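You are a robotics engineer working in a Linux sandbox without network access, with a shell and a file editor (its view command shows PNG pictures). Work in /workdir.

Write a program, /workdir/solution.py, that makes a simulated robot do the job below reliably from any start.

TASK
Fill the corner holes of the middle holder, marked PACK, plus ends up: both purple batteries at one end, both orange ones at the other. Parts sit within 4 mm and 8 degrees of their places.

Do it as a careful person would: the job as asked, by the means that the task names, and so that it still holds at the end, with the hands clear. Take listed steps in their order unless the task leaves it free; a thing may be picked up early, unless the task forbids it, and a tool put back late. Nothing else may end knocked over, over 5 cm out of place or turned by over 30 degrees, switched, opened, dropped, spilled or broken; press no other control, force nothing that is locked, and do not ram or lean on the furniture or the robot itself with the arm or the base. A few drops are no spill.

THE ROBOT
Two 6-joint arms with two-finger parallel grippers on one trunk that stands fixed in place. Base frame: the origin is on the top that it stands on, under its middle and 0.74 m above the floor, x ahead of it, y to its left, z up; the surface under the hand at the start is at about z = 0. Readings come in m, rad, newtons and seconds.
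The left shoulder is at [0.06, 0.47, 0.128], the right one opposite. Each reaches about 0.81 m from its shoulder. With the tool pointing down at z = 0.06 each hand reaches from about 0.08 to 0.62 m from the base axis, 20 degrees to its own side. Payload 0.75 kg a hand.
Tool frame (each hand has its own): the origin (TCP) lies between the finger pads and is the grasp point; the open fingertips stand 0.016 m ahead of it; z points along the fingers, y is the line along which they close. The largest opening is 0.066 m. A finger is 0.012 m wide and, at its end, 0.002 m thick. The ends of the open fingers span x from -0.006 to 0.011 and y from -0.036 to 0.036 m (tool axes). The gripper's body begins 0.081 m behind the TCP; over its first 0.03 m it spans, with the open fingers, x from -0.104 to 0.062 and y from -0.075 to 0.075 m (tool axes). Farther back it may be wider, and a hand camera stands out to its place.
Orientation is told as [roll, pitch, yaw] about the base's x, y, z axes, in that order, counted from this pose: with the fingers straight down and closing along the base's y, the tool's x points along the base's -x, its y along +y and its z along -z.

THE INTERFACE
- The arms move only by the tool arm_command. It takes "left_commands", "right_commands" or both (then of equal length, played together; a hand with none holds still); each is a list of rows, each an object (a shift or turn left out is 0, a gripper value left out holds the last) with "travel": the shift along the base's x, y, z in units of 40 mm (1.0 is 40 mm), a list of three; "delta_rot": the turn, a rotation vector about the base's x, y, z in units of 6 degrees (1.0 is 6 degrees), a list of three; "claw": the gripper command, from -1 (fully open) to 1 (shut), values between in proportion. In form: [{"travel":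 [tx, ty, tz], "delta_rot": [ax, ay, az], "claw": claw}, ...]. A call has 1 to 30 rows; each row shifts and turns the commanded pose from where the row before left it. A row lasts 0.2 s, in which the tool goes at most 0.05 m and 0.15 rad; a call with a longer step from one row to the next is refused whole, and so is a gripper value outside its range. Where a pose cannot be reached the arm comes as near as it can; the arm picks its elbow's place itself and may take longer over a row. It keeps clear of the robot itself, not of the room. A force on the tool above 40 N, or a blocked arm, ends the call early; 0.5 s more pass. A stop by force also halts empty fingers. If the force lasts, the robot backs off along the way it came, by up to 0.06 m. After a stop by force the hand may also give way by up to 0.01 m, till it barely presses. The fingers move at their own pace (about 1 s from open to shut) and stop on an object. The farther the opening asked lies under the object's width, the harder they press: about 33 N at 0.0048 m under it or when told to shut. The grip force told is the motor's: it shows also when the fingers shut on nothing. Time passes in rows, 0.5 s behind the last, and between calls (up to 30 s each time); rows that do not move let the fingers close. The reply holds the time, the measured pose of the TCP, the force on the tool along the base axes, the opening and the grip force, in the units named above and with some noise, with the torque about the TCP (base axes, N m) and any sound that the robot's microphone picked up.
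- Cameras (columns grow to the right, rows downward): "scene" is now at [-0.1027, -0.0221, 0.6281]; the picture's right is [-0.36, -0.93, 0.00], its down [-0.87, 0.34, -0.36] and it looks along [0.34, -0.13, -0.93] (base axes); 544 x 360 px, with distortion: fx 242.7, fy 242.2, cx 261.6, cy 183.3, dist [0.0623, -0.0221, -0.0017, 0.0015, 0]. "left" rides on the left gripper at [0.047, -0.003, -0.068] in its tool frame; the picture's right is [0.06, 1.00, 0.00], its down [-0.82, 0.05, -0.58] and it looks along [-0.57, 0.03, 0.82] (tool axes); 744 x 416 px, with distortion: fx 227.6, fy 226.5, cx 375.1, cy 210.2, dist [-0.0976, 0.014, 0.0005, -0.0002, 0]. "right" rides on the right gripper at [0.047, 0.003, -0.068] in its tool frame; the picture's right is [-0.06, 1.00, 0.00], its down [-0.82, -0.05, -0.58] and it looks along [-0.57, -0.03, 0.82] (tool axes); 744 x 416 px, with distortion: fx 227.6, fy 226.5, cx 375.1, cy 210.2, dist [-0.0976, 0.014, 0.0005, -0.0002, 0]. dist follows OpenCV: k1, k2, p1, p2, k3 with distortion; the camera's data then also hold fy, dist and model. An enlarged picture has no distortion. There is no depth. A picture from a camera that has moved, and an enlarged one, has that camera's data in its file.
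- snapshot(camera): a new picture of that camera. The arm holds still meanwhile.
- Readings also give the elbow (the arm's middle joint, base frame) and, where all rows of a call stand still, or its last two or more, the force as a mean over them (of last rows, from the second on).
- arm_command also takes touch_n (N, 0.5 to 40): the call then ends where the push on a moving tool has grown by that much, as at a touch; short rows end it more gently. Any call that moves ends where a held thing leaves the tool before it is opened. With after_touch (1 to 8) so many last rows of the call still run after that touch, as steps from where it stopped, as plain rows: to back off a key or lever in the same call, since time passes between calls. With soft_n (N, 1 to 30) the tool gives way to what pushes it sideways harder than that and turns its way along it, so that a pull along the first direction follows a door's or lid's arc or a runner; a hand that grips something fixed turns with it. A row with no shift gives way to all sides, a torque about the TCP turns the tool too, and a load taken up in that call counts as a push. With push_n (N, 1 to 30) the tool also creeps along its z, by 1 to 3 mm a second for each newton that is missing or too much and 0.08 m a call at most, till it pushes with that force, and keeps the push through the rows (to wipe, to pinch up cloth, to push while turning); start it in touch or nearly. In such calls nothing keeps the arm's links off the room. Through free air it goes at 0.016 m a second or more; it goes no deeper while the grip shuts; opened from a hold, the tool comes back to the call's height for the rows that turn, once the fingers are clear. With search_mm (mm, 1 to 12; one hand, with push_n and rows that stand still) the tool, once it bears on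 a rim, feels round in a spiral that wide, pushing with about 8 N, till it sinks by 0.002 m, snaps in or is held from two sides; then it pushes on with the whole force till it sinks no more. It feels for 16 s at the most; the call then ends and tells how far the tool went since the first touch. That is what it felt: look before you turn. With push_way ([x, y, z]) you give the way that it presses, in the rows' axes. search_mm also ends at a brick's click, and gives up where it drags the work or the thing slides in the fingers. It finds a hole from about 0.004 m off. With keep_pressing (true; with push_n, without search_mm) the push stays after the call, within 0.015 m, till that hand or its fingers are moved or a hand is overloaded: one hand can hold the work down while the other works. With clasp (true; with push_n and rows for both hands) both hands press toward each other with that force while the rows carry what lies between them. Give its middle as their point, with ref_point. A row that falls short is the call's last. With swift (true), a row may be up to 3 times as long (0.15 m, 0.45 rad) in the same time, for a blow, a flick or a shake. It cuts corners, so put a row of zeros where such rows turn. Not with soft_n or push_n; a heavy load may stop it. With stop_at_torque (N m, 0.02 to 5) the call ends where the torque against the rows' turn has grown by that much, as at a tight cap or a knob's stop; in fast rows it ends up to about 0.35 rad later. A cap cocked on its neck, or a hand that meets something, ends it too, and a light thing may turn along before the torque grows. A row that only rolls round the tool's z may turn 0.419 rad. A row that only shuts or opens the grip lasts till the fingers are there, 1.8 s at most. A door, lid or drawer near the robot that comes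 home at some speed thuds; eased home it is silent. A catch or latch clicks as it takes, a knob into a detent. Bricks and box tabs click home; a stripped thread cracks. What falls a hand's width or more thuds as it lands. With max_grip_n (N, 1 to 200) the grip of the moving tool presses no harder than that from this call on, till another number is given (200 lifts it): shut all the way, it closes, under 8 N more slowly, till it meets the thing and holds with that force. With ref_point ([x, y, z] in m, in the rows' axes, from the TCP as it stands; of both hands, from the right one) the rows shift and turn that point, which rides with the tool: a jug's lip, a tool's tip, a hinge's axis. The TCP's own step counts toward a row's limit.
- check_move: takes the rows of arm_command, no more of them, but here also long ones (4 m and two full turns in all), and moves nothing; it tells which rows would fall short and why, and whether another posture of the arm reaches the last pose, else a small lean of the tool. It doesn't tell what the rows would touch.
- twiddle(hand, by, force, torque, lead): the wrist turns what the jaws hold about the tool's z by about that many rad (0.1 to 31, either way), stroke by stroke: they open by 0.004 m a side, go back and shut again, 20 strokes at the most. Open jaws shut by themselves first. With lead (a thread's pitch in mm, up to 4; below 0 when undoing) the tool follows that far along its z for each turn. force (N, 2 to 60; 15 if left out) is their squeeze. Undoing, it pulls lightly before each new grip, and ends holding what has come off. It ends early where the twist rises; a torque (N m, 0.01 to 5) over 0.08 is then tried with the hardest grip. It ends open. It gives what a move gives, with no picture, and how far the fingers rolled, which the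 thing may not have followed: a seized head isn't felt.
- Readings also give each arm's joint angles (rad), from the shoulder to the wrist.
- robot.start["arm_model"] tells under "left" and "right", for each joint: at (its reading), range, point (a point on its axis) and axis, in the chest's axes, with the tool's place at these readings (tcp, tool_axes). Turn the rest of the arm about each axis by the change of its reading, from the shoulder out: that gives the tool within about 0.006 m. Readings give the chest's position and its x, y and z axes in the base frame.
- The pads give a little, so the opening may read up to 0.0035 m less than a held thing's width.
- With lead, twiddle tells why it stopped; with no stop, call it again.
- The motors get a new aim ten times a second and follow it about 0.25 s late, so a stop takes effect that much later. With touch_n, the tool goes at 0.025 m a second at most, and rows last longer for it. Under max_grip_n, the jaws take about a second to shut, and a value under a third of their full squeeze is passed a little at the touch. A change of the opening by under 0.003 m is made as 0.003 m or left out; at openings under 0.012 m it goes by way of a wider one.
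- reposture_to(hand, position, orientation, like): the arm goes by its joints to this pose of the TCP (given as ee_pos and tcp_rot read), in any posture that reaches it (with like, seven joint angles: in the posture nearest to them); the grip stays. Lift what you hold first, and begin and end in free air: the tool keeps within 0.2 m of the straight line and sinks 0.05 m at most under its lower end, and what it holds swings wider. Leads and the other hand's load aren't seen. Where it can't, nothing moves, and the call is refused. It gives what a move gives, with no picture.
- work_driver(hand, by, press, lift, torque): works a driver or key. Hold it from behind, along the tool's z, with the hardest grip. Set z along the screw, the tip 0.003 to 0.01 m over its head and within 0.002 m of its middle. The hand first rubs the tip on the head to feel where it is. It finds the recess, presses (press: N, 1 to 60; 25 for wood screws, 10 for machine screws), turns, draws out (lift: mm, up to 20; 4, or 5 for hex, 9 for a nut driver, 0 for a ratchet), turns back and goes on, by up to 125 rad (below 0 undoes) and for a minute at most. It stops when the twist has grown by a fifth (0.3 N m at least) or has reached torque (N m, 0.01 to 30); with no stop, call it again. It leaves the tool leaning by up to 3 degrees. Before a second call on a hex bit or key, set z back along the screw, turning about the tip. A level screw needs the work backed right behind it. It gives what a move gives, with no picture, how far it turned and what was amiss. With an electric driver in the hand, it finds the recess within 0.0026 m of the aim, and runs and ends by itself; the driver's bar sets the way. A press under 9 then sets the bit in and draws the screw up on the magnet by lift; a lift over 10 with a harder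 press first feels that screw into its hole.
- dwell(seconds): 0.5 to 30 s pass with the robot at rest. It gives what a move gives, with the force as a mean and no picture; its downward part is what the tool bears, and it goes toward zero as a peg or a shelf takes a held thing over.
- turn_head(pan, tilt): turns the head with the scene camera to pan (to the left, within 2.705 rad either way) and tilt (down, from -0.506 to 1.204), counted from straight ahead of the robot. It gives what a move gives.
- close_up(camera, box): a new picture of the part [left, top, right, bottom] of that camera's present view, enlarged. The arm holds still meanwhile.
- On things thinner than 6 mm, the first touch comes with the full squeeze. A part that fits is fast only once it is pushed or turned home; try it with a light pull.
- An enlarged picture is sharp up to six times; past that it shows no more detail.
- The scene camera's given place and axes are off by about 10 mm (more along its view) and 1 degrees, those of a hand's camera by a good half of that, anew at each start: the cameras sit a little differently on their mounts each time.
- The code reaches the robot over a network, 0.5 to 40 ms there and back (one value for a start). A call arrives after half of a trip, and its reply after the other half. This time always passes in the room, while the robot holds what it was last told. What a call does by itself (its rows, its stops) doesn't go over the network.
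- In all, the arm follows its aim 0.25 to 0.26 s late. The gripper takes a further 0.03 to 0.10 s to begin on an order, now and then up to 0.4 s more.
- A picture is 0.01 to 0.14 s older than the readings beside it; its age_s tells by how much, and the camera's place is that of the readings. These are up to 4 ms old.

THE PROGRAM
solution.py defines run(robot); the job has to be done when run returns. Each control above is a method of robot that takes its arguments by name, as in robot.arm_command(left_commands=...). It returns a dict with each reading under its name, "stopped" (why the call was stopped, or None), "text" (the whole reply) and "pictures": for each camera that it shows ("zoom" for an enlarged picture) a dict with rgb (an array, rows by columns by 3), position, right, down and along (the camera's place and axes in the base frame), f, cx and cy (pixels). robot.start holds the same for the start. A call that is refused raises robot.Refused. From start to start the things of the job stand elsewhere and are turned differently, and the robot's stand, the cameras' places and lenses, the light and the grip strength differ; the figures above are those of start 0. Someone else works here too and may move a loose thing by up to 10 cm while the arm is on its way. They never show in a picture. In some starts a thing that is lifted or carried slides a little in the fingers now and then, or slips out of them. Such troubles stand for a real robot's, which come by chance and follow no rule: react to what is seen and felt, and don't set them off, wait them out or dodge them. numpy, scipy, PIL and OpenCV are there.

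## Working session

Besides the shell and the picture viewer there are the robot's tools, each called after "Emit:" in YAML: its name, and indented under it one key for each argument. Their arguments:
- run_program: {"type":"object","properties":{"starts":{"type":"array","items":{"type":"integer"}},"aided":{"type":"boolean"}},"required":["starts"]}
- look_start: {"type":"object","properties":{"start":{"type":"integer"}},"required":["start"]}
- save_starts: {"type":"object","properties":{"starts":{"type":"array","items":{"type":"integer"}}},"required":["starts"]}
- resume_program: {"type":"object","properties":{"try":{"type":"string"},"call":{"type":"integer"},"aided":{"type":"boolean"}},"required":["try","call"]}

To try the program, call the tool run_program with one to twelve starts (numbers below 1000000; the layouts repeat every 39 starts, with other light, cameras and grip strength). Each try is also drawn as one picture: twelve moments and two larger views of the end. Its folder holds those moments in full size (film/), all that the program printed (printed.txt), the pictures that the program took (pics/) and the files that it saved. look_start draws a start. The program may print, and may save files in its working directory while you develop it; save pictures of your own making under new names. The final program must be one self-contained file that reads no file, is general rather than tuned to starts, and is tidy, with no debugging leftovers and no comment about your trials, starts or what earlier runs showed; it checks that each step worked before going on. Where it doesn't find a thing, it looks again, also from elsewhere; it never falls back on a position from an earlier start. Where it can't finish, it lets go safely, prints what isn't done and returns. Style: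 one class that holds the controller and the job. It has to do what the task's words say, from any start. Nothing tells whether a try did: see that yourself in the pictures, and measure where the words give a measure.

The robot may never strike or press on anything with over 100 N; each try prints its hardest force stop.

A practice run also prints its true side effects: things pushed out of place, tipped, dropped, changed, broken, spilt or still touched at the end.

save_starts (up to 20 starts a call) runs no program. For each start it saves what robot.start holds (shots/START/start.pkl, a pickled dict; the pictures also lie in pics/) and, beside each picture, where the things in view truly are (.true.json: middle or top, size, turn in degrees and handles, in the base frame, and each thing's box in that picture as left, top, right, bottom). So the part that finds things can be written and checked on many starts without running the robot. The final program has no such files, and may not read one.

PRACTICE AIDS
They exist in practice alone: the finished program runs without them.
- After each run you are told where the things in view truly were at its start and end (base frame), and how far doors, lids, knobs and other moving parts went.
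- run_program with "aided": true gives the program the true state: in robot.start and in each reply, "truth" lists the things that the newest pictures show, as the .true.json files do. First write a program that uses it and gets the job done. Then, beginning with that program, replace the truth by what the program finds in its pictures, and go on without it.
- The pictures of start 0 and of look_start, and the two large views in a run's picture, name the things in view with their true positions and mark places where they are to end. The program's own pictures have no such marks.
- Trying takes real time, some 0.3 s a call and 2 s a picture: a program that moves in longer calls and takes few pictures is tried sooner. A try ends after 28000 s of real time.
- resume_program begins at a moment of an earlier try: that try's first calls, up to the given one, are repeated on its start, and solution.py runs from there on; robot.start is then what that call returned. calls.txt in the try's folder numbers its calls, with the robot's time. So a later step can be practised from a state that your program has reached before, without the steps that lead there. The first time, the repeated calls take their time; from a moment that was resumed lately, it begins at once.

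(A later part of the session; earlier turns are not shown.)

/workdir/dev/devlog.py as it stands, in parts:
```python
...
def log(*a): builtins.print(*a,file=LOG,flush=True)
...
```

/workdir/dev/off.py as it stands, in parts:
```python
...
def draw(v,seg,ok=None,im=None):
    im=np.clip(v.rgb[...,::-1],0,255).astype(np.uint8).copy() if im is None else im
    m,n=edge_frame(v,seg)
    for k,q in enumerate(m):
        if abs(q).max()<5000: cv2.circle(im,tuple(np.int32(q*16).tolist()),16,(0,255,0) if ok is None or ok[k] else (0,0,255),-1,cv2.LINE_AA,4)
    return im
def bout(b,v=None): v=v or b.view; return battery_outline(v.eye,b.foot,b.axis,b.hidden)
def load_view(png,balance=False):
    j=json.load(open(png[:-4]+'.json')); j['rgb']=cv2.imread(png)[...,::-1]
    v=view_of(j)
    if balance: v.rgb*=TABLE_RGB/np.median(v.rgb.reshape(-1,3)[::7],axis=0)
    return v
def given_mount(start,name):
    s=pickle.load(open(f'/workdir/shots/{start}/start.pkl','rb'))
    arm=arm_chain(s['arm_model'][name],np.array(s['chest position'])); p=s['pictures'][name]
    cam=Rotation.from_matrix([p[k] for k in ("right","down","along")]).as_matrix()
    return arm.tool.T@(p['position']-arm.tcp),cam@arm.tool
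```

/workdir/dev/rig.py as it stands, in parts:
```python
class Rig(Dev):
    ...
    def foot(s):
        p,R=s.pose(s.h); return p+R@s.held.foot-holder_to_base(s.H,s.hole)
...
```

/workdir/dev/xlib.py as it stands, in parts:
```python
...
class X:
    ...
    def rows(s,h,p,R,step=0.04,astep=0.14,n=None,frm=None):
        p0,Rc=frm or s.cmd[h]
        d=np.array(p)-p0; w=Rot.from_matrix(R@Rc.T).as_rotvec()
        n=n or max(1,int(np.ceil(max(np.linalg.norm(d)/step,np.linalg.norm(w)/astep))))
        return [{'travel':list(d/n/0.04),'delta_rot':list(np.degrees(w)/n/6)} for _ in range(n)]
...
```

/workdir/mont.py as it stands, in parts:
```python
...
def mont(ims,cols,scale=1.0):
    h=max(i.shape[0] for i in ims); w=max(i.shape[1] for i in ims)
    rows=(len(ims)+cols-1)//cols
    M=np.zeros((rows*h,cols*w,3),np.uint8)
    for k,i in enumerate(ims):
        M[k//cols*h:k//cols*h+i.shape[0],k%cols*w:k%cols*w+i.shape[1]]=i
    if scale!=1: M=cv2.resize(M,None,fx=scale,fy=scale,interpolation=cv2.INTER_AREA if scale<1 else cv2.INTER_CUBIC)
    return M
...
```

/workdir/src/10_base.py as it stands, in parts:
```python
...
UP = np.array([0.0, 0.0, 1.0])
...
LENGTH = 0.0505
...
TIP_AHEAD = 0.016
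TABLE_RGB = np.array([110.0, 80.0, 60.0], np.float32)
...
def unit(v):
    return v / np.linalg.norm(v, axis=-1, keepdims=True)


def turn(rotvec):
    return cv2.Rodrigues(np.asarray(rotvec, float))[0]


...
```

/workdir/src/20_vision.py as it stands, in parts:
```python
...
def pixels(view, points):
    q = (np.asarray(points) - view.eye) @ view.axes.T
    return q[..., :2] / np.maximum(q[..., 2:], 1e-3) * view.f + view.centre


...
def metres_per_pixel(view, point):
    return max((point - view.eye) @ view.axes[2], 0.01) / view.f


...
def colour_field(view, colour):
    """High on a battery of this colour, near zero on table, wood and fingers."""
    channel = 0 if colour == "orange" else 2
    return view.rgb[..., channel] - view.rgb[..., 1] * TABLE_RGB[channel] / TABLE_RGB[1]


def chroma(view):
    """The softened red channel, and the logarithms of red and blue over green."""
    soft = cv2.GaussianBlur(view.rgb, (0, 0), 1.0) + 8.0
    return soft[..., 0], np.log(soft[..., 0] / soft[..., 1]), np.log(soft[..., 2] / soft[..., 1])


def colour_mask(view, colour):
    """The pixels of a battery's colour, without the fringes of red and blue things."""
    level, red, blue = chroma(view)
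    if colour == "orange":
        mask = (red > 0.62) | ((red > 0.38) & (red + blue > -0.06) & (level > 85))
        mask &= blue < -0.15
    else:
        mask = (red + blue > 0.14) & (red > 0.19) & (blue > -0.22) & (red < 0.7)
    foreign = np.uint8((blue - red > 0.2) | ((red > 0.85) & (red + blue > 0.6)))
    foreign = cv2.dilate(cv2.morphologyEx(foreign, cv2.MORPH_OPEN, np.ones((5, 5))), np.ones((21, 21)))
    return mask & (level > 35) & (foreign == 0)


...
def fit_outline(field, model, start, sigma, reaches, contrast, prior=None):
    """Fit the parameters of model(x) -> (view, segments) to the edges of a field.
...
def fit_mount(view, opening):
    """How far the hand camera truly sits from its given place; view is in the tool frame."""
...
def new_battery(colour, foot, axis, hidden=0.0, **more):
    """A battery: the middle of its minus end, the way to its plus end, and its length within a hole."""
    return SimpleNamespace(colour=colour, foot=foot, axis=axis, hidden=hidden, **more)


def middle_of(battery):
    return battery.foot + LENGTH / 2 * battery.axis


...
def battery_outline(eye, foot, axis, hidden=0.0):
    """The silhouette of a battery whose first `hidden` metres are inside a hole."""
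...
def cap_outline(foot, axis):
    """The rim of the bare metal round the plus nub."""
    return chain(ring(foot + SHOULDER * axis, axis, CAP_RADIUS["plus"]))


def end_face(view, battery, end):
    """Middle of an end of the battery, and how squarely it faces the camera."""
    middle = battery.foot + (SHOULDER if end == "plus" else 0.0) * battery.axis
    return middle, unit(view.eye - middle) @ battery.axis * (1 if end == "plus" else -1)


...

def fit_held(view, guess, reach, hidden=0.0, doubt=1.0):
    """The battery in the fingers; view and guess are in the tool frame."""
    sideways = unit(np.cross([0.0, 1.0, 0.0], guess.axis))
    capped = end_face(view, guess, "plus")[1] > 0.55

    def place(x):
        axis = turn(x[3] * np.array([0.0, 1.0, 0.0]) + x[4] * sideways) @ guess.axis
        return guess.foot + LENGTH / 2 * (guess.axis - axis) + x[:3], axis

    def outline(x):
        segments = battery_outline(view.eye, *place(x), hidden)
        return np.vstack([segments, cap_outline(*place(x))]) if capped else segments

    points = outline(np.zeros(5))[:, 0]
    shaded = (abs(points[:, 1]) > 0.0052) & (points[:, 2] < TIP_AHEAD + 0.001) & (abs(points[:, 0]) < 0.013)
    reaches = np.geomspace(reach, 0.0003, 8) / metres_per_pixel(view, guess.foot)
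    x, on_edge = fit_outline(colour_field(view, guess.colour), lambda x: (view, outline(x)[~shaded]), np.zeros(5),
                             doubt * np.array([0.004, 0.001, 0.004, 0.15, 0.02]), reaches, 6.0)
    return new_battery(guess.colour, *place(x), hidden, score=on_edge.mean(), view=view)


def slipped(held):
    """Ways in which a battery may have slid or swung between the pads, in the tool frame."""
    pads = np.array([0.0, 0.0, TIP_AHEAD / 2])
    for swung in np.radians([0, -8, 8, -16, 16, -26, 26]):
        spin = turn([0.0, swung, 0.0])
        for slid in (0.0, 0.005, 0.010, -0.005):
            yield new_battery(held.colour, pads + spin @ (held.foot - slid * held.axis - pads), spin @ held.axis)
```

View /tmp/m.png

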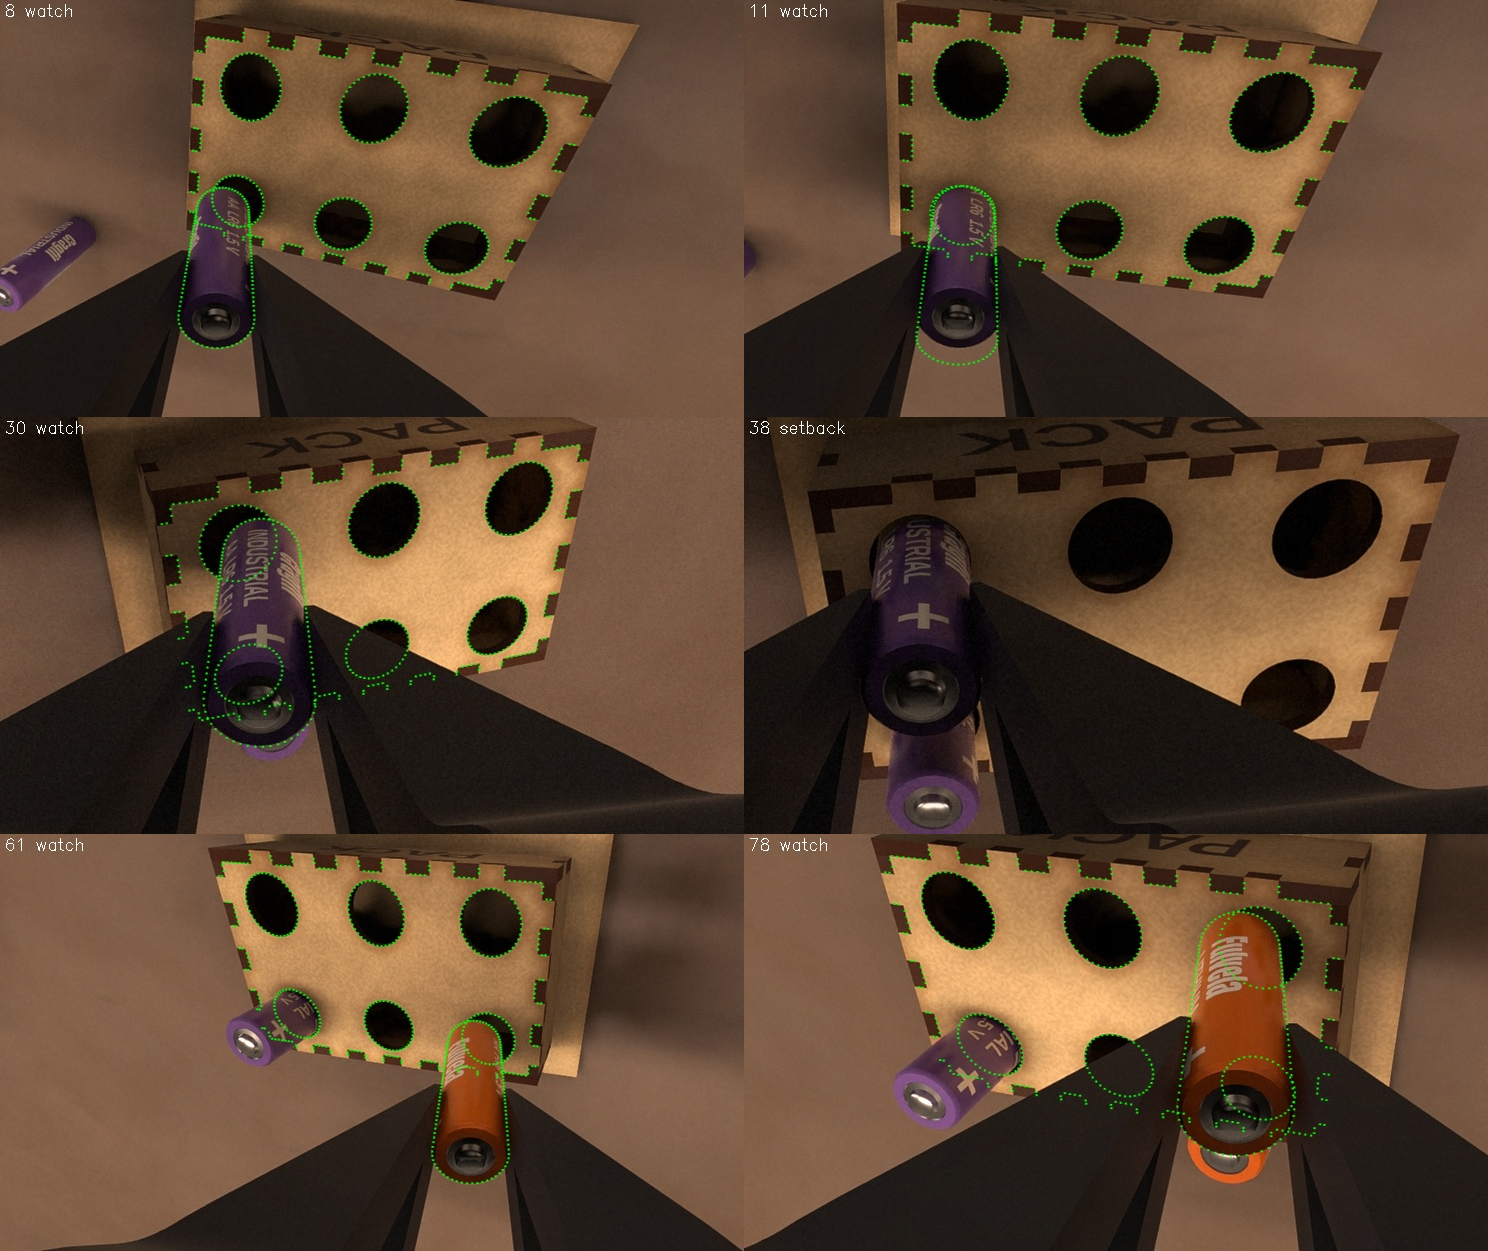

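```bash
cd /workdir && cat > dev/t8.py <<'E'
exec(open('/workdir/dev/off.py').read())
import os,re
R='/workdir/runs/015_start1'
pics=sorted(glob.glob(R+'/pics/*_zoom.png'))
small={p:cv2.resize(cv2.imread(p),(48,27),interpolation=cv2.INTER_AREA).astype(float).mean(2) for p in pics if cv2.imread(p).shape[1]==744}
def match(n):
    d=cv2.resize(cv2.imread(f'{R}/dbg_{n:03d}.jpg'),(48,27),interpolation=cv2.INTER_AREA).astype(float).mean(2)
    return max(small,key=lambda p:np.corrcoef(small[p].ravel(),d.ravel())[0,1])
def bal(v):
    red,_,blue=rows=v.rgb.reshape(-1,3)[::7].T
    return np.float32(TABLE_RGB/np.median(rows[:,(red>1.2*blue)&(red>0.5*np.median(red))],axis=1))
M={}
for h,p in (('left',pics[0]),('right',pics[1])):
    v=load_view(p); g=bal(v); v.rgb*=g; v.eye,v.axes=given_mount(1,h)
    spin,shift,share=fit_mount(v,0.066); M[h]=(v.eye+shift,v.axes@spin.T,g); print(h,share,g)
out=[];hand=None
for line in open(R+'/log.txt'):
    if line.startswith('inspect'): hand=line.split()[1]; col='purple' if line.split()[2][0]=='p' else 'orange'
    m=re.search(r'(held|line_up|thread|seat) #(\d+)',line) or re.search(r'(SETBACK) cannot make.*#(\d+)',line)
    if m:
        n=int(m.group(2)); v=load_view(match(n)); v.eye,v.axes,g=M[hand]; v.rgb*=g
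        f=re.search(r'foot \[([^\]]*)\]',line); z=float(f.group(1).split()[2]) if f else (-14 if m.group(1)=='SETBACK' else 50)
        out.append((n,m.group(1),col,max(-z*1e-3,0),v))
pickle.dump(out,open('/tmp/held15.pkl','wb')); print(len(out))
ims=[]
for n,_,col,_,v in out:
    if n in (11,30,38,78):
        c=np.int32(pixels(v,np.array([0,0,0.015]))); sl=np.s_[:,max(c[0]-120,0):max(c[0]-120,0)+240]
        ch=0 if col=='orange' else 2
        soft=cv2.GaussianBlur(v.rgb,(0,0),1.0)+8
        for f in (v.rgb[...,::-1],colour_field(v,col)*2+100,np.log(soft[...,ch]/soft[...,1])*150+100):
            f=np.clip(f,0,255).astype(np.uint8)[sl]; ims.append(f if f.ndim==3 else np.dstack([f]*3))
cv2.imwrite('/tmp/m.png',mont(ims,6))
E
python3 dev/t8.py
```

```text
left 1.0 [1.09 1.03 1.  ]
right 1.0 [1.08 1.01 1.  ]
108
```

View /tmp/m.png

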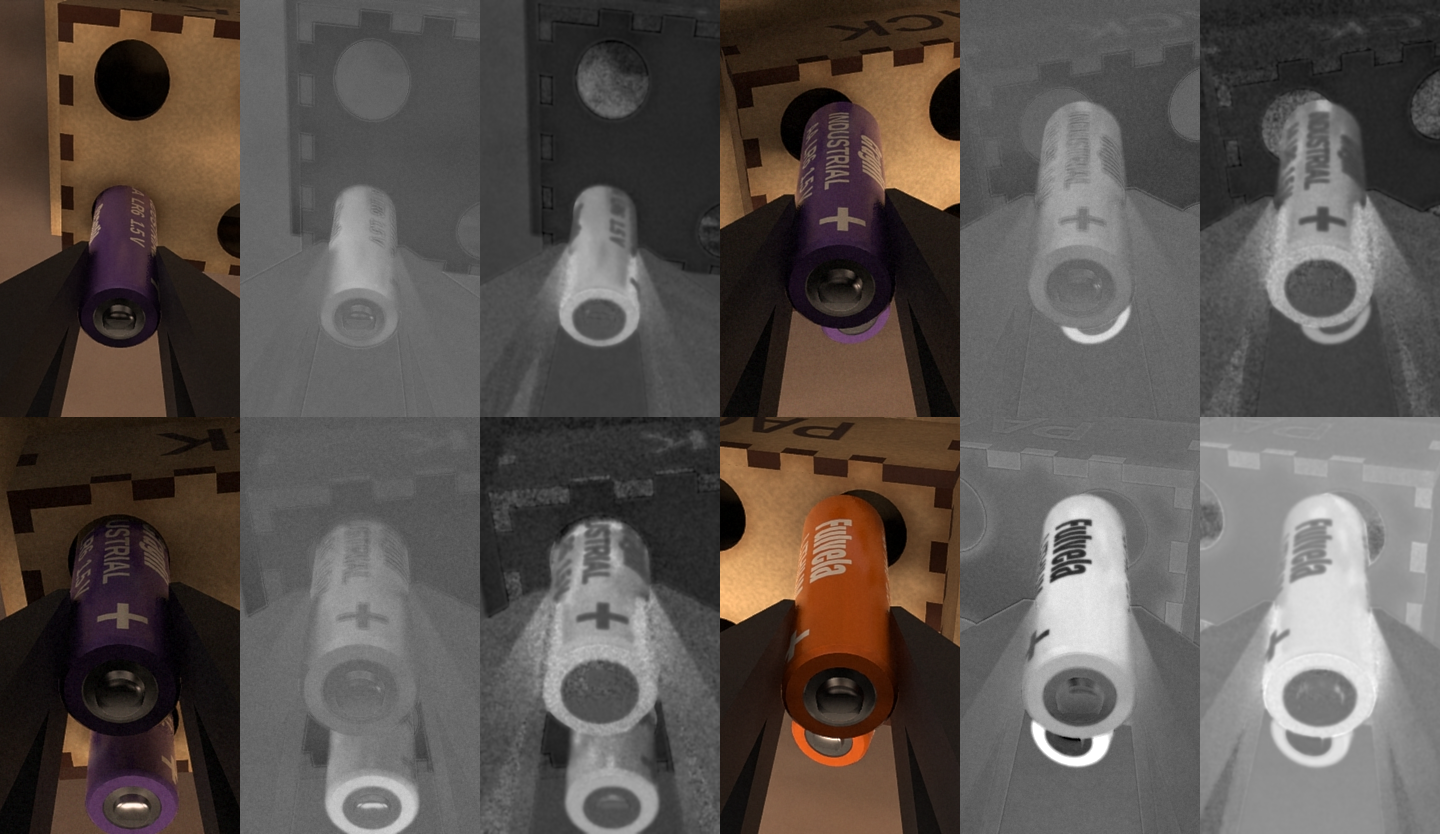

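```bash
cd /workdir && python3 - <<'E'
import re
s=open('src/20_vision.py').read()
a=s.index('def fit_held('); b=s.index('def slipped(')
s=s[:a]+'''def shifted_in_pads(held, slid, swung):
    """A held battery after it has slid along its axis and swung between the pads (tool frame)."""
    pads, spin = np.array([0.0, 0.0, 0.7 * TIP_AHEAD]), turn([0.0, swung, 0.0])
    return new_battery(held.colour, pads + spin @ (held.foot - slid * held.axis - pads), spin @ held.axis)


def fit_held(view, guess, reach, hidden=0.0):
    """The battery in the fingers; view and guess are in the tool frame."""
    sideways = unit(np.cross([0.0, 1.0, 0.0], guess.axis))
    capped = end_face(view, guess, "plus")[1] > 0.55

    def place(x):
        battery = shifted_in_pads(guess, x[0], x[1])
        axis = turn(x[4] * sideways) @ battery.axis
        return middle_of(battery) + x[2] * sideways + [0.0, x[3], 0.0] - LENGTH / 2 * axis, axis

    def outline(x):
        segments = battery_outline(view.eye, *place(x), hidden)
        return np.vstack([segments, cap_outline(*place(x))]) if capped else segments

    points = outline(np.zeros(5))[:, 0]
    shaded = (abs(points[:, 1]) > 0.0052) & (points[:, 2] < TIP_AHEAD + 0.001) & (abs(points[:, 0]) < 0.013)
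    used = ~shaded & ((points - guess.foot) @ guess.axis > hidden + 1e-4)
    reaches = np.geomspace(reach, 0.0003, 7) / metres_per_pixel(view, guess.foot)
    x, on_edge = fit_outline(hue_field(view, guess.colour), lambda x: (view, outline(x)[used]), np.zeros(5),
                             [reach, 30 * reach, 0.15 * reach, 0.0003, 0.005], reaches, 6.0)
    return new_battery(guess.colour, *place(x), hidden, score=on_edge.mean(), view=view)


'''
s=s.replace('''def colour_mask(view, colour):''','''def hue_field(view, colour):
    """High on a battery of this colour, also where it is in deep shadow."""
    return 60 * chroma(view)[1 if colour == "orange" else 2]


def colour_mask(view, colour):''')
open('src/20_vision.py','w').write(s.rstrip()+'\n\n\n')
E
cat > dev/t9.py <<'E'
exec(open('/workdir/dev/off.py').read())
import time
D=pickle.load(open('/tmp/held15.pkl','rb')); ims=[]; held=None; prev=''
t0=time.time()
for n,kind,col,hid,v in D:
    if kind=='held' and prev!='SETBACK': held=new_battery(col,np.array([0,0,0.0475]),-UP); print()
    f=fit_held(v,held,0.002,hid); held=f; prev=kind
    print(f'{n}{col[0]} {f.foot[0]*1e3:.1f},{f.foot[1]*1e3:.1f},{f.foot[2]*1e3:.1f} {np.degrees(f.axis[0]):.1f} {f.score:.2f}',end=' | ')
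    if n in (8,11,20,30,38,52,64,80,85,91):
        c=np.int32(pixels(v,np.array([0,0,0.015]))); ims.append(draw(v,np.vstack([bout(f),cap_outline(f.foot,f.axis)]))[:,max(c[0]-120,0):max(c[0]-120,0)+240])
print((time.time()-t0)/len(D))
cv2.imwrite('/tmp/m.png',mont(ims,5))
E
python3 dev/t9.py
```

```text
6p -0.2,0.0,47.5 0.2 0.73 | 7p -0.2,-0.0,47.3 0.4 0.61 | 8p 0.4,-0.0,47.3 -0.5 0.58 | 9p 0.3,0.1,47.2 -0.2 0.65 | 10p 0.3,-0.0,47.3 -0.3 0.74 | 11p 0.5,-0.1,47.2 -0.3 0.73 | 12p 0.7,-0.0,47.1 -0.5 0.77 | 13p -0.0,0.0,47.1 0.4 0.60 | 14p 0.6,0.0,47.1 -0.4 0.58 | 15p 0.5,0.2,47.0 -0.1 0.57 | 16p 0.3,0.2,46.9 0.1 0.64 | 17p 0.3,0.0,47.0 0.2 0.73 | 18p 0.5,-0.1,47.0 -0.1 0.73 | 19p 1.0,-0.2,47.0 -0.8 0.74 | 20p 1.1,-0.1,47.1 -1.0 0.65 | 21p 1.4,-0.1,47.2 -1.5 0.66 | 
28p -0.1,0.1,47.6 -0.0 0.79 | 29p -0.3,0.1,47.7 0.2 0.62 | 30p 0.2,0.0,47.7 -0.4 0.67 | 31p -0.2,0.1,47.7 0.0 0.64 | 32p -0.1,0.1,47.7 -0.0 0.67 | 33p 0.7,0.1,47.8 -1.1 0.74 | 34p 0.2,0.0,47.6 -0.4 0.65 | 35p -0.1,0.1,47.7 0.0 0.62 | 36p 0.4,0.1,47.7 -0.7 0.74 | 37p 0.6,0.1,47.5 -0.7 0.72 | 38p 0.7,0.2,47.4 -0.7 0.71 | 39p 0.0,0.0,47.3 0.1 0.82 | 
45p 0.5,-0.3,46.5 -0.4 0.78 | 46p 0.8,-0.5,46.4 -0.7 0.66 | 47p 0.7,-0.5,46.2 -0.4 0.70 | 48p 0.7,-0.5,46.2 -0.5 0.70 | 49p 0.6,-0.3,46.3 -0.4 0.64 | 50p 0.7,-0.2,46.3 -0.4 0.73 | 51p 0.7,-0.2,46.1 -0.2 0.74 | 52p 0.8,-0.3,46.0 -0.4 0.69 | 53p 0.7,-0.2,46.0 -0.1 0.78 | 
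59o 0.6,0.2,47.4 -1.1 0.54 | 60o 0.7,0.1,47.6 -1.4 0.66 | 61o 0.8,0.2,47.6 -1.5 0.69 | 62o 0.2,0.3,47.5 -0.7 0.63 | 63o 1.2,0.3,47.7 -2.1 0.69 | 64o 1.4,0.3,47.7 -2.4 0.72 | 65o 1.2,0.3,47.7 -2.1 0.74 | 66o 1.1,0.3,47.7 -1.9 0.85 | 
75o 0.4,0.4,49.6 -0.5 0.60 | 76o 0.6,0.5,49.7 -0.7 0.63 | 77o 0.1,0.5,49.5 -0.0 0.57 | 78o -0.2,0.4,49.5 0.4 0.59 | 79o -0.1,0.3,49.5 0.2 0.66 | 80o 0.7,0.4,47.8 -0.7 0.58 | 81o 0.7,0.4,47.4 -0.6 0.63 | 82o 0.8,0.4,47.3 -0.6 0.57 | 83o 0.8,0.4,47.2 -0.4 0.61 | 84o 1.0,0.4,47.2 -0.7 0.59 | 85o -0.8,0.6,45.2 2.2 0.68 | 86o -0.8,0.6,45.2 2.2 0.60 | 87o -1.3,0.6,45.1 2.8 0.60 | 88o -1.3,0.5,45.3 2.6 0.63 | 89o -1.3,0.6,45.4 2.6 0.64 | 90o -1.3,0.6,45.4 2.6 0.74 | 91o -0.1,0.5,42.7 0.8 0.60 | 92o 0.1,0.5,42.3 0.9 0.62 | 93o 0.5,0.5,42.2 0.5 0.70 | 94o 0.4,0.5,42.0 0.7 0.67 | 95o 0.5,0.5,42.0 0.7 0.68 | 96o 0.5,0.4,42.1 0.6 0.62 | 97o 0.6,0.5,42.0 0.5 0.71 | 98o 0.6,0.4,42.1 0.4 0.70 | 99o 0.7,0.4,42.0 0.4 0.63 | 100o 0.5,0.5,42.0 0.7 0.64 | 101o 0.6,0.4,42.0 0.5 0.64 | 102o 0.7,0.3,42.0 0.4 0.65 | 103o 0.5,0.2,42.0 0.6 0.68 | 104o 0.6,0.4,42.0 0.6 0.73 | 105o 0.5,0.5,41.9 0.7 0.69 | 106o 0.4,0.5,42.0 0.8 0.71 | 
108o -1.2,-0.3,46.0 1.9 0.33 | 
114o 1.4,-0.0,49.8 -1.9 0.53 | 115o 1.2,0.0,49.6 -1.4 0.51 | 116o 1.2,0.0,49.5 -1.2 0.48 | 117o 1.6,0.1,49.3 -1.6 0.47 | 118o 0.6,0.1,49.0 -0.1 0.52 | 119o 1.3,0.4,46.8 -0.7 0.59 | 120o 1.6,0.4,46.5 -0.7 0.63 | 121o 1.7,0.4,46.3 -0.7 0.66 | 122o 1.7,0.4,46.2 -0.6 0.67 | 123o 1.7,0.3,46.1 -0.6 0.56 | 124o 1.9,0.3,46.0 -0.7 0.61 | 125o 2.1,0.3,46.1 -1.0 0.65 | 126o 2.1,0.3,46.0 -0.9 0.76 | 
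133p -0.5,-0.2,44.7 0.6 0.60 | 134p -0.4,-0.4,45.3 -0.2 0.64 | 135p -0.5,-0.4,45.6 -0.3 0.70 | 136p -0.5,-0.4,45.7 -0.4 0.71 | 137p -0.8,-0.4,45.9 -0.2 0.64 | 138p -0.5,-0.3,45.8 -0.5 0.69 | 139p -0.8,-0.2,45.6 0.0 0.74 | 
145p 0.3,-0.3,47.4 -0.3 0.70 | 146p 0.1,-0.5,47.3 -0.0 0.69 | 147p 0.2,-0.5,47.3 -0.2 0.69 | 148p 0.2,-0.4,47.2 -0.1 0.65 | 149p 0.5,-0.4,47.2 -0.4 0.69 | 150p 0.3,-0.4,47.2 -0.1 0.69 | 151p 0.7,-0.4,47.1 -0.5 0.76 | 152p 0.8,-0.4,46.8 -0.4 0.73 | 153p 1.1,-0.4,46.8 -0.8 0.68 | 154p 0.8,-0.3,46.6 -0.2 0.69 | 0.03291298504228945
```

View /tmp/m.png

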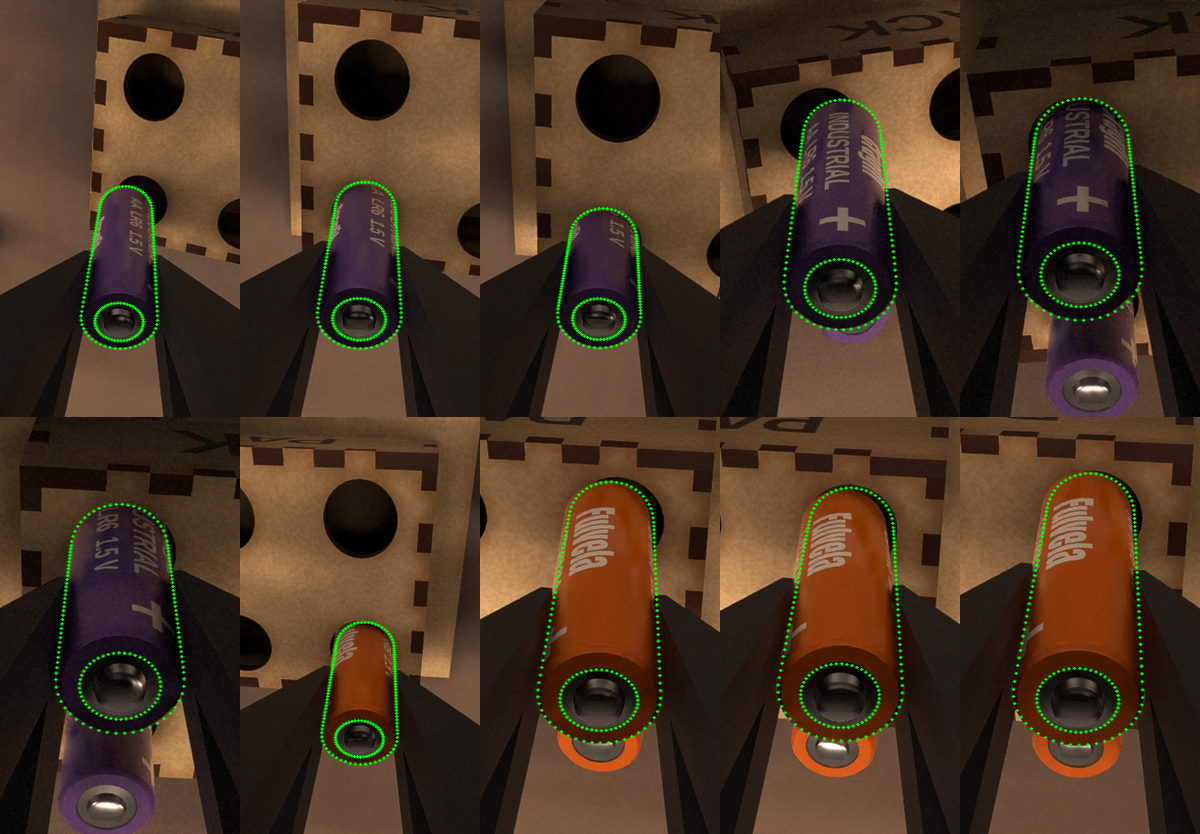

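```bash
cd /workdir && cat > dev/t10.py <<'E'
exec(open('/workdir/dev/off.py').read())
D=pickle.load(open('/tmp/held15.pkl','rb'))
def fh(view,guess,reach,hidden,F,last,thr):
    sideways = unit(np.cross([0.0, 1.0, 0.0], guess.axis))
    def place(x):
        battery = shifted_in_pads(guess, x[0], x[1])
        axis = turn(x[4] * sideways) @ battery.axis
        return middle_of(battery) + x[2] * sideways + [0.0, x[3], 0.0] - LENGTH / 2 * axis, axis
    def outline(x): return np.vstack([battery_outline(view.eye, *place(x), hidden), cap_outline(*place(x))])
    points = outline(np.zeros(5))[:, 0]
    shaded = (abs(points[:, 1]) > 0.0052) & (points[:, 2] < TIP_AHEAD + 0.001) & (abs(points[:, 0]) < 0.013)
    used = ~shaded & ((points - guess.foot) @ guess.axis > hidden + 1e-4)
    reaches = np.geomspace(reach, last, 7) / metres_per_pixel(view, guess.foot)
    x, on_edge = fit_outline(F(view, guess.colour), lambda x: (view, outline(x)[used]), np.zeros(5),
                             [reach, 30 * reach, 0.15 * reach, 0.0004, 0.015], reaches, thr)
    return new_battery(guess.colour, *place(x), hidden, score=on_edge.mean(), view=view)
def sq(v,c):
    ch=0 if c=='orange' else 2
    return 14*(np.sqrt(v.rgb[...,ch]+4)-np.sqrt(v.rgb[...,1]*TABLE_RGB[ch]/TABLE_RGB[1]+4))
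def nm(v,c):
    ch=0 if c=='orange' else 2
    s=0.0015/metres_per_pixel(v,np.array([0,0,.02]))
    return 70*colour_field(v,c)/(cv2.GaussianBlur(v.rgb[...,ch],(0,0),s)+10)
for name,F,thr in (('lin',colour_field,6),('lin3',colour_field,3),('sqrt',sq,5),('norm',nm,5),('log',hue_field,5)):
  for last in (0.0003,0.0006):
    prev='';S={'purple':[],'orange':[]};J=[];bad=[];ends=[]
    for n,kind,col,hid,v in D:
        if n==108: continue
        new=kind=='held' and prev!='SETBACK'
        if new: held=new_battery(col,np.array([0,0,0.0475]),-UP)
        f=fh(v,held,0.002,hid,F,last,thr)
        if kind=='line_up' and prev in('line_up','held') and n not in (82,87,93): J.append(f.foot-held.foot)
        if n in (8,30,47,61,77,134): ends.append(np.round(f.foot*1e3,1).tolist())
        held=f; prev=kind; S[col].append(f.score)
        if kind=='line_up' and n%3==0: bad.append(fh(v,shifted_in_pads(held,0.008,0.2),0.002,hid,F,last,thr).score)
    print(name,last,'p',np.percentile(S['purple'],[0,50]),'o',np.percentile(S['orange'],[0,50]),'jit',np.std(J,0)*1e3,'wrong',np.percentile(bad,[50,90]),ends)
E
python3 dev/t10.py
```

```text
lin 0.0003 p [0.27 0.65] o [0.35 0.7 ] jit [0.09 0.09 0.13] wrong [0.15 0.17] [[-0.1, 0.0, 47.6], [-0.1, 0.1, 47.7], [0.4, -0.3, 46.6], [0.1, -0.5, 47.4], [1.0, -0.7, 48.7], [-1.4, -0.3, 46.7]]
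lin 0.0006 p [0.33 0.65] o [0.47 0.75] jit [0.08 0.07 0.11] wrong [0.16 0.18] [[-0.1, 0.0, 47.6], [-0.1, 0.1, 47.7], [0.4, -0.3, 46.7], [0.1, -0.5, 47.4], [0.9, -0.7, 48.8], [-1.4, -0.3, 46.8]]
lin3 0.0003 p [0.32 0.8 ] o [0.38 0.71] jit [0.09 0.09 0.13] wrong [0.19 0.23] [[0.1, 0.0, 47.1], [-0.0, 0.1, 47.5], [0.5, -0.3, 46.2], [0.1, -0.5, 47.4], [1.0, -0.7, 48.7], [-1.3, -0.3, 46.6]]
lin3 0.0006 p [0.34 0.83] o [0.47 0.76] jit [0.08 0.07 0.12] wrong [0.2  0.24] [[0.1, 0.0, 47.1], [-0.0, 0.1, 47.5], [0.5, -0.3, 46.4], [0.1, -0.5, 47.4], [0.9, -0.7, 48.8], [-1.4, -0.3, 46.7]]
sqrt 0.0003 p [0.67 0.8 ] o [0.32 0.67] jit [0.19 0.09 0.19] wrong [0.13 0.16] [[0.1, 0.0, 47.3], [-0.1, 0.1, 47.8], [0.6, -0.3, 46.2], [0.6, -0.7, 47.6], [1.0, -0.6, 49.0], [-0.8, -0.3, 45.5]]
sqrt 0.0006 p [0.69 0.82] o [0.35 0.74] jit [0.2  0.15 0.15] wrong [0.14 0.18] [[0.1, 0.0, 47.3], [-0.1, 0.1, 47.8], [0.5, -0.3, 46.3], [0.6, -0.7, 47.6], [1.0, -0.6, 49.1], [-0.8, -0.3, 45.4]]
norm 0.0003 p [0.32 0.79] o [0.31 0.68] jit [0.11 0.08 0.12] wrong [0.16 0.21] [[0.1, 0.0, 47.2], [-0.0, 0.1, 47.5], [0.5, -0.3, 46.2], [0.1, -0.5, 47.6], [1.0, -0.7, 48.8], [-1.3, -0.3, 46.5]]
norm 0.0006 p [0.36 0.8 ] o [0.34 0.72] jit [0.09 0.07 0.1 ] wrong [0.18 0.24] [[0.1, 0.0, 47.2], [-0.0, 0.1, 47.6], [0.5, -0.3, 46.3], [0.1, -0.5, 47.6], [0.9, -0.7, 48.9], [-1.3, -0.3, 46.6]]
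log 0.0003 p [0.58 0.71] o [0.46 0.68] jit [0.38 0.2  0.18] wrong [0.1  0.12] [[0.3, 0.2, 47.3], [0.2, 0.0, 47.6], [0.7, -0.5, 46.2], [0.7, -0.7, 47.7], [1.1, -0.6, 49.2], [-0.4, -0.4, 45.3]]
log 0.0006 p [0.58 0.75] o [0.62 0.72] jit [0.34 0.2  0.16] wrong [0.12 0.14] [[0.4, 0.0, 47.3], [0.2, 0.0, 47.7], [0.7, -0.5, 46.3], [0.7, -0.7, 47.7], [1.0, -0.6, 49.3], [-0.4, -0.4, 45.3]]
```

```bash
cd /workdir && python3 - <<'E'
s=open('src/20_vision.py').read()
a=s.index('def hue_field('); b=s.index('def colour_mask(')
s=s[:a]+s[b:]
s=s.replace('''np.geomspace(reach, 0.0003, 7) / metres_per_pixel(view, guess.foot)
    x, on_edge = fit_outline(hue_field(view, guess.colour), lambda x: (view, outline(x)[used]), np.zeros(5),
                             [reach, 30 * reach, 0.15 * reach, 0.0003, 0.005], reaches, 6.0)''','''np.geomspace(reach, 0.0006, 7) / metres_per_pixel(view, guess.foot)
    x, on_edge = fit_outline(colour_field(view, guess.colour), lambda x: (view, outline(x)[used]), np.zeros(5),
                             [reach, 30 * reach, 0.2 * reach, 0.0004, 0.015], reaches, 3.0)''')
open('src/20_vision.py','w').write(s)
E
cat > dev/t9.py <<'E'
exec(open('/workdir/dev/off.py').read())
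D=pickle.load(open('/tmp/held15.pkl','rb')); ims=[]; held=None; prev=''
for n,kind,col,hid,v in D:
    if kind=='held' and prev!='SETBACK': held=new_battery(col,np.array([0,0,0.0475]),-UP)
    f=fit_held(v,held,0.002,hid); s0=f.score
    if f.score<0.7:
        f=max([f]+[fit_held(v,shifted_in_pads(held,a,b),0.003,hid) for a in (0,-.004,.004,.008) for b in np.radians([0,-8,8,-17,17])],key=lambda f:f.score)
        f=fit_held(v,f,0.001,hid)
    held=f; prev=kind
    if s0<0.62:
        print(f'{n}{col[0]} {f.foot[0]*1e3:.1f},{f.foot[1]*1e3:.1f},{f.foot[2]*1e3:.1f} {np.degrees(f.axis[0]):.1f} {s0:.2f} {f.score:.2f}',end=' | ')
        c=np.int32(pixels(v,np.array([0,0,0.015]))); ims.append(draw(v,np.vstack([bout(f),cap_outline(f.foot,f.axis)])[::2])[:,max(c[0]-120,0):max(c[0]-120,0)+240])
cv2.imwrite('/tmp/m.png',mont(ims[:12],6))
E
python3 dev/t9.py
```

```text
91o 0.7,-0.2,41.6 1.1 0.47 0.79 | 108o 0.6,-0.2,41.5 1.2 0.52 0.87 | 133p -0.9,-0.3,45.7 0.1 0.59 0.88 | 
```

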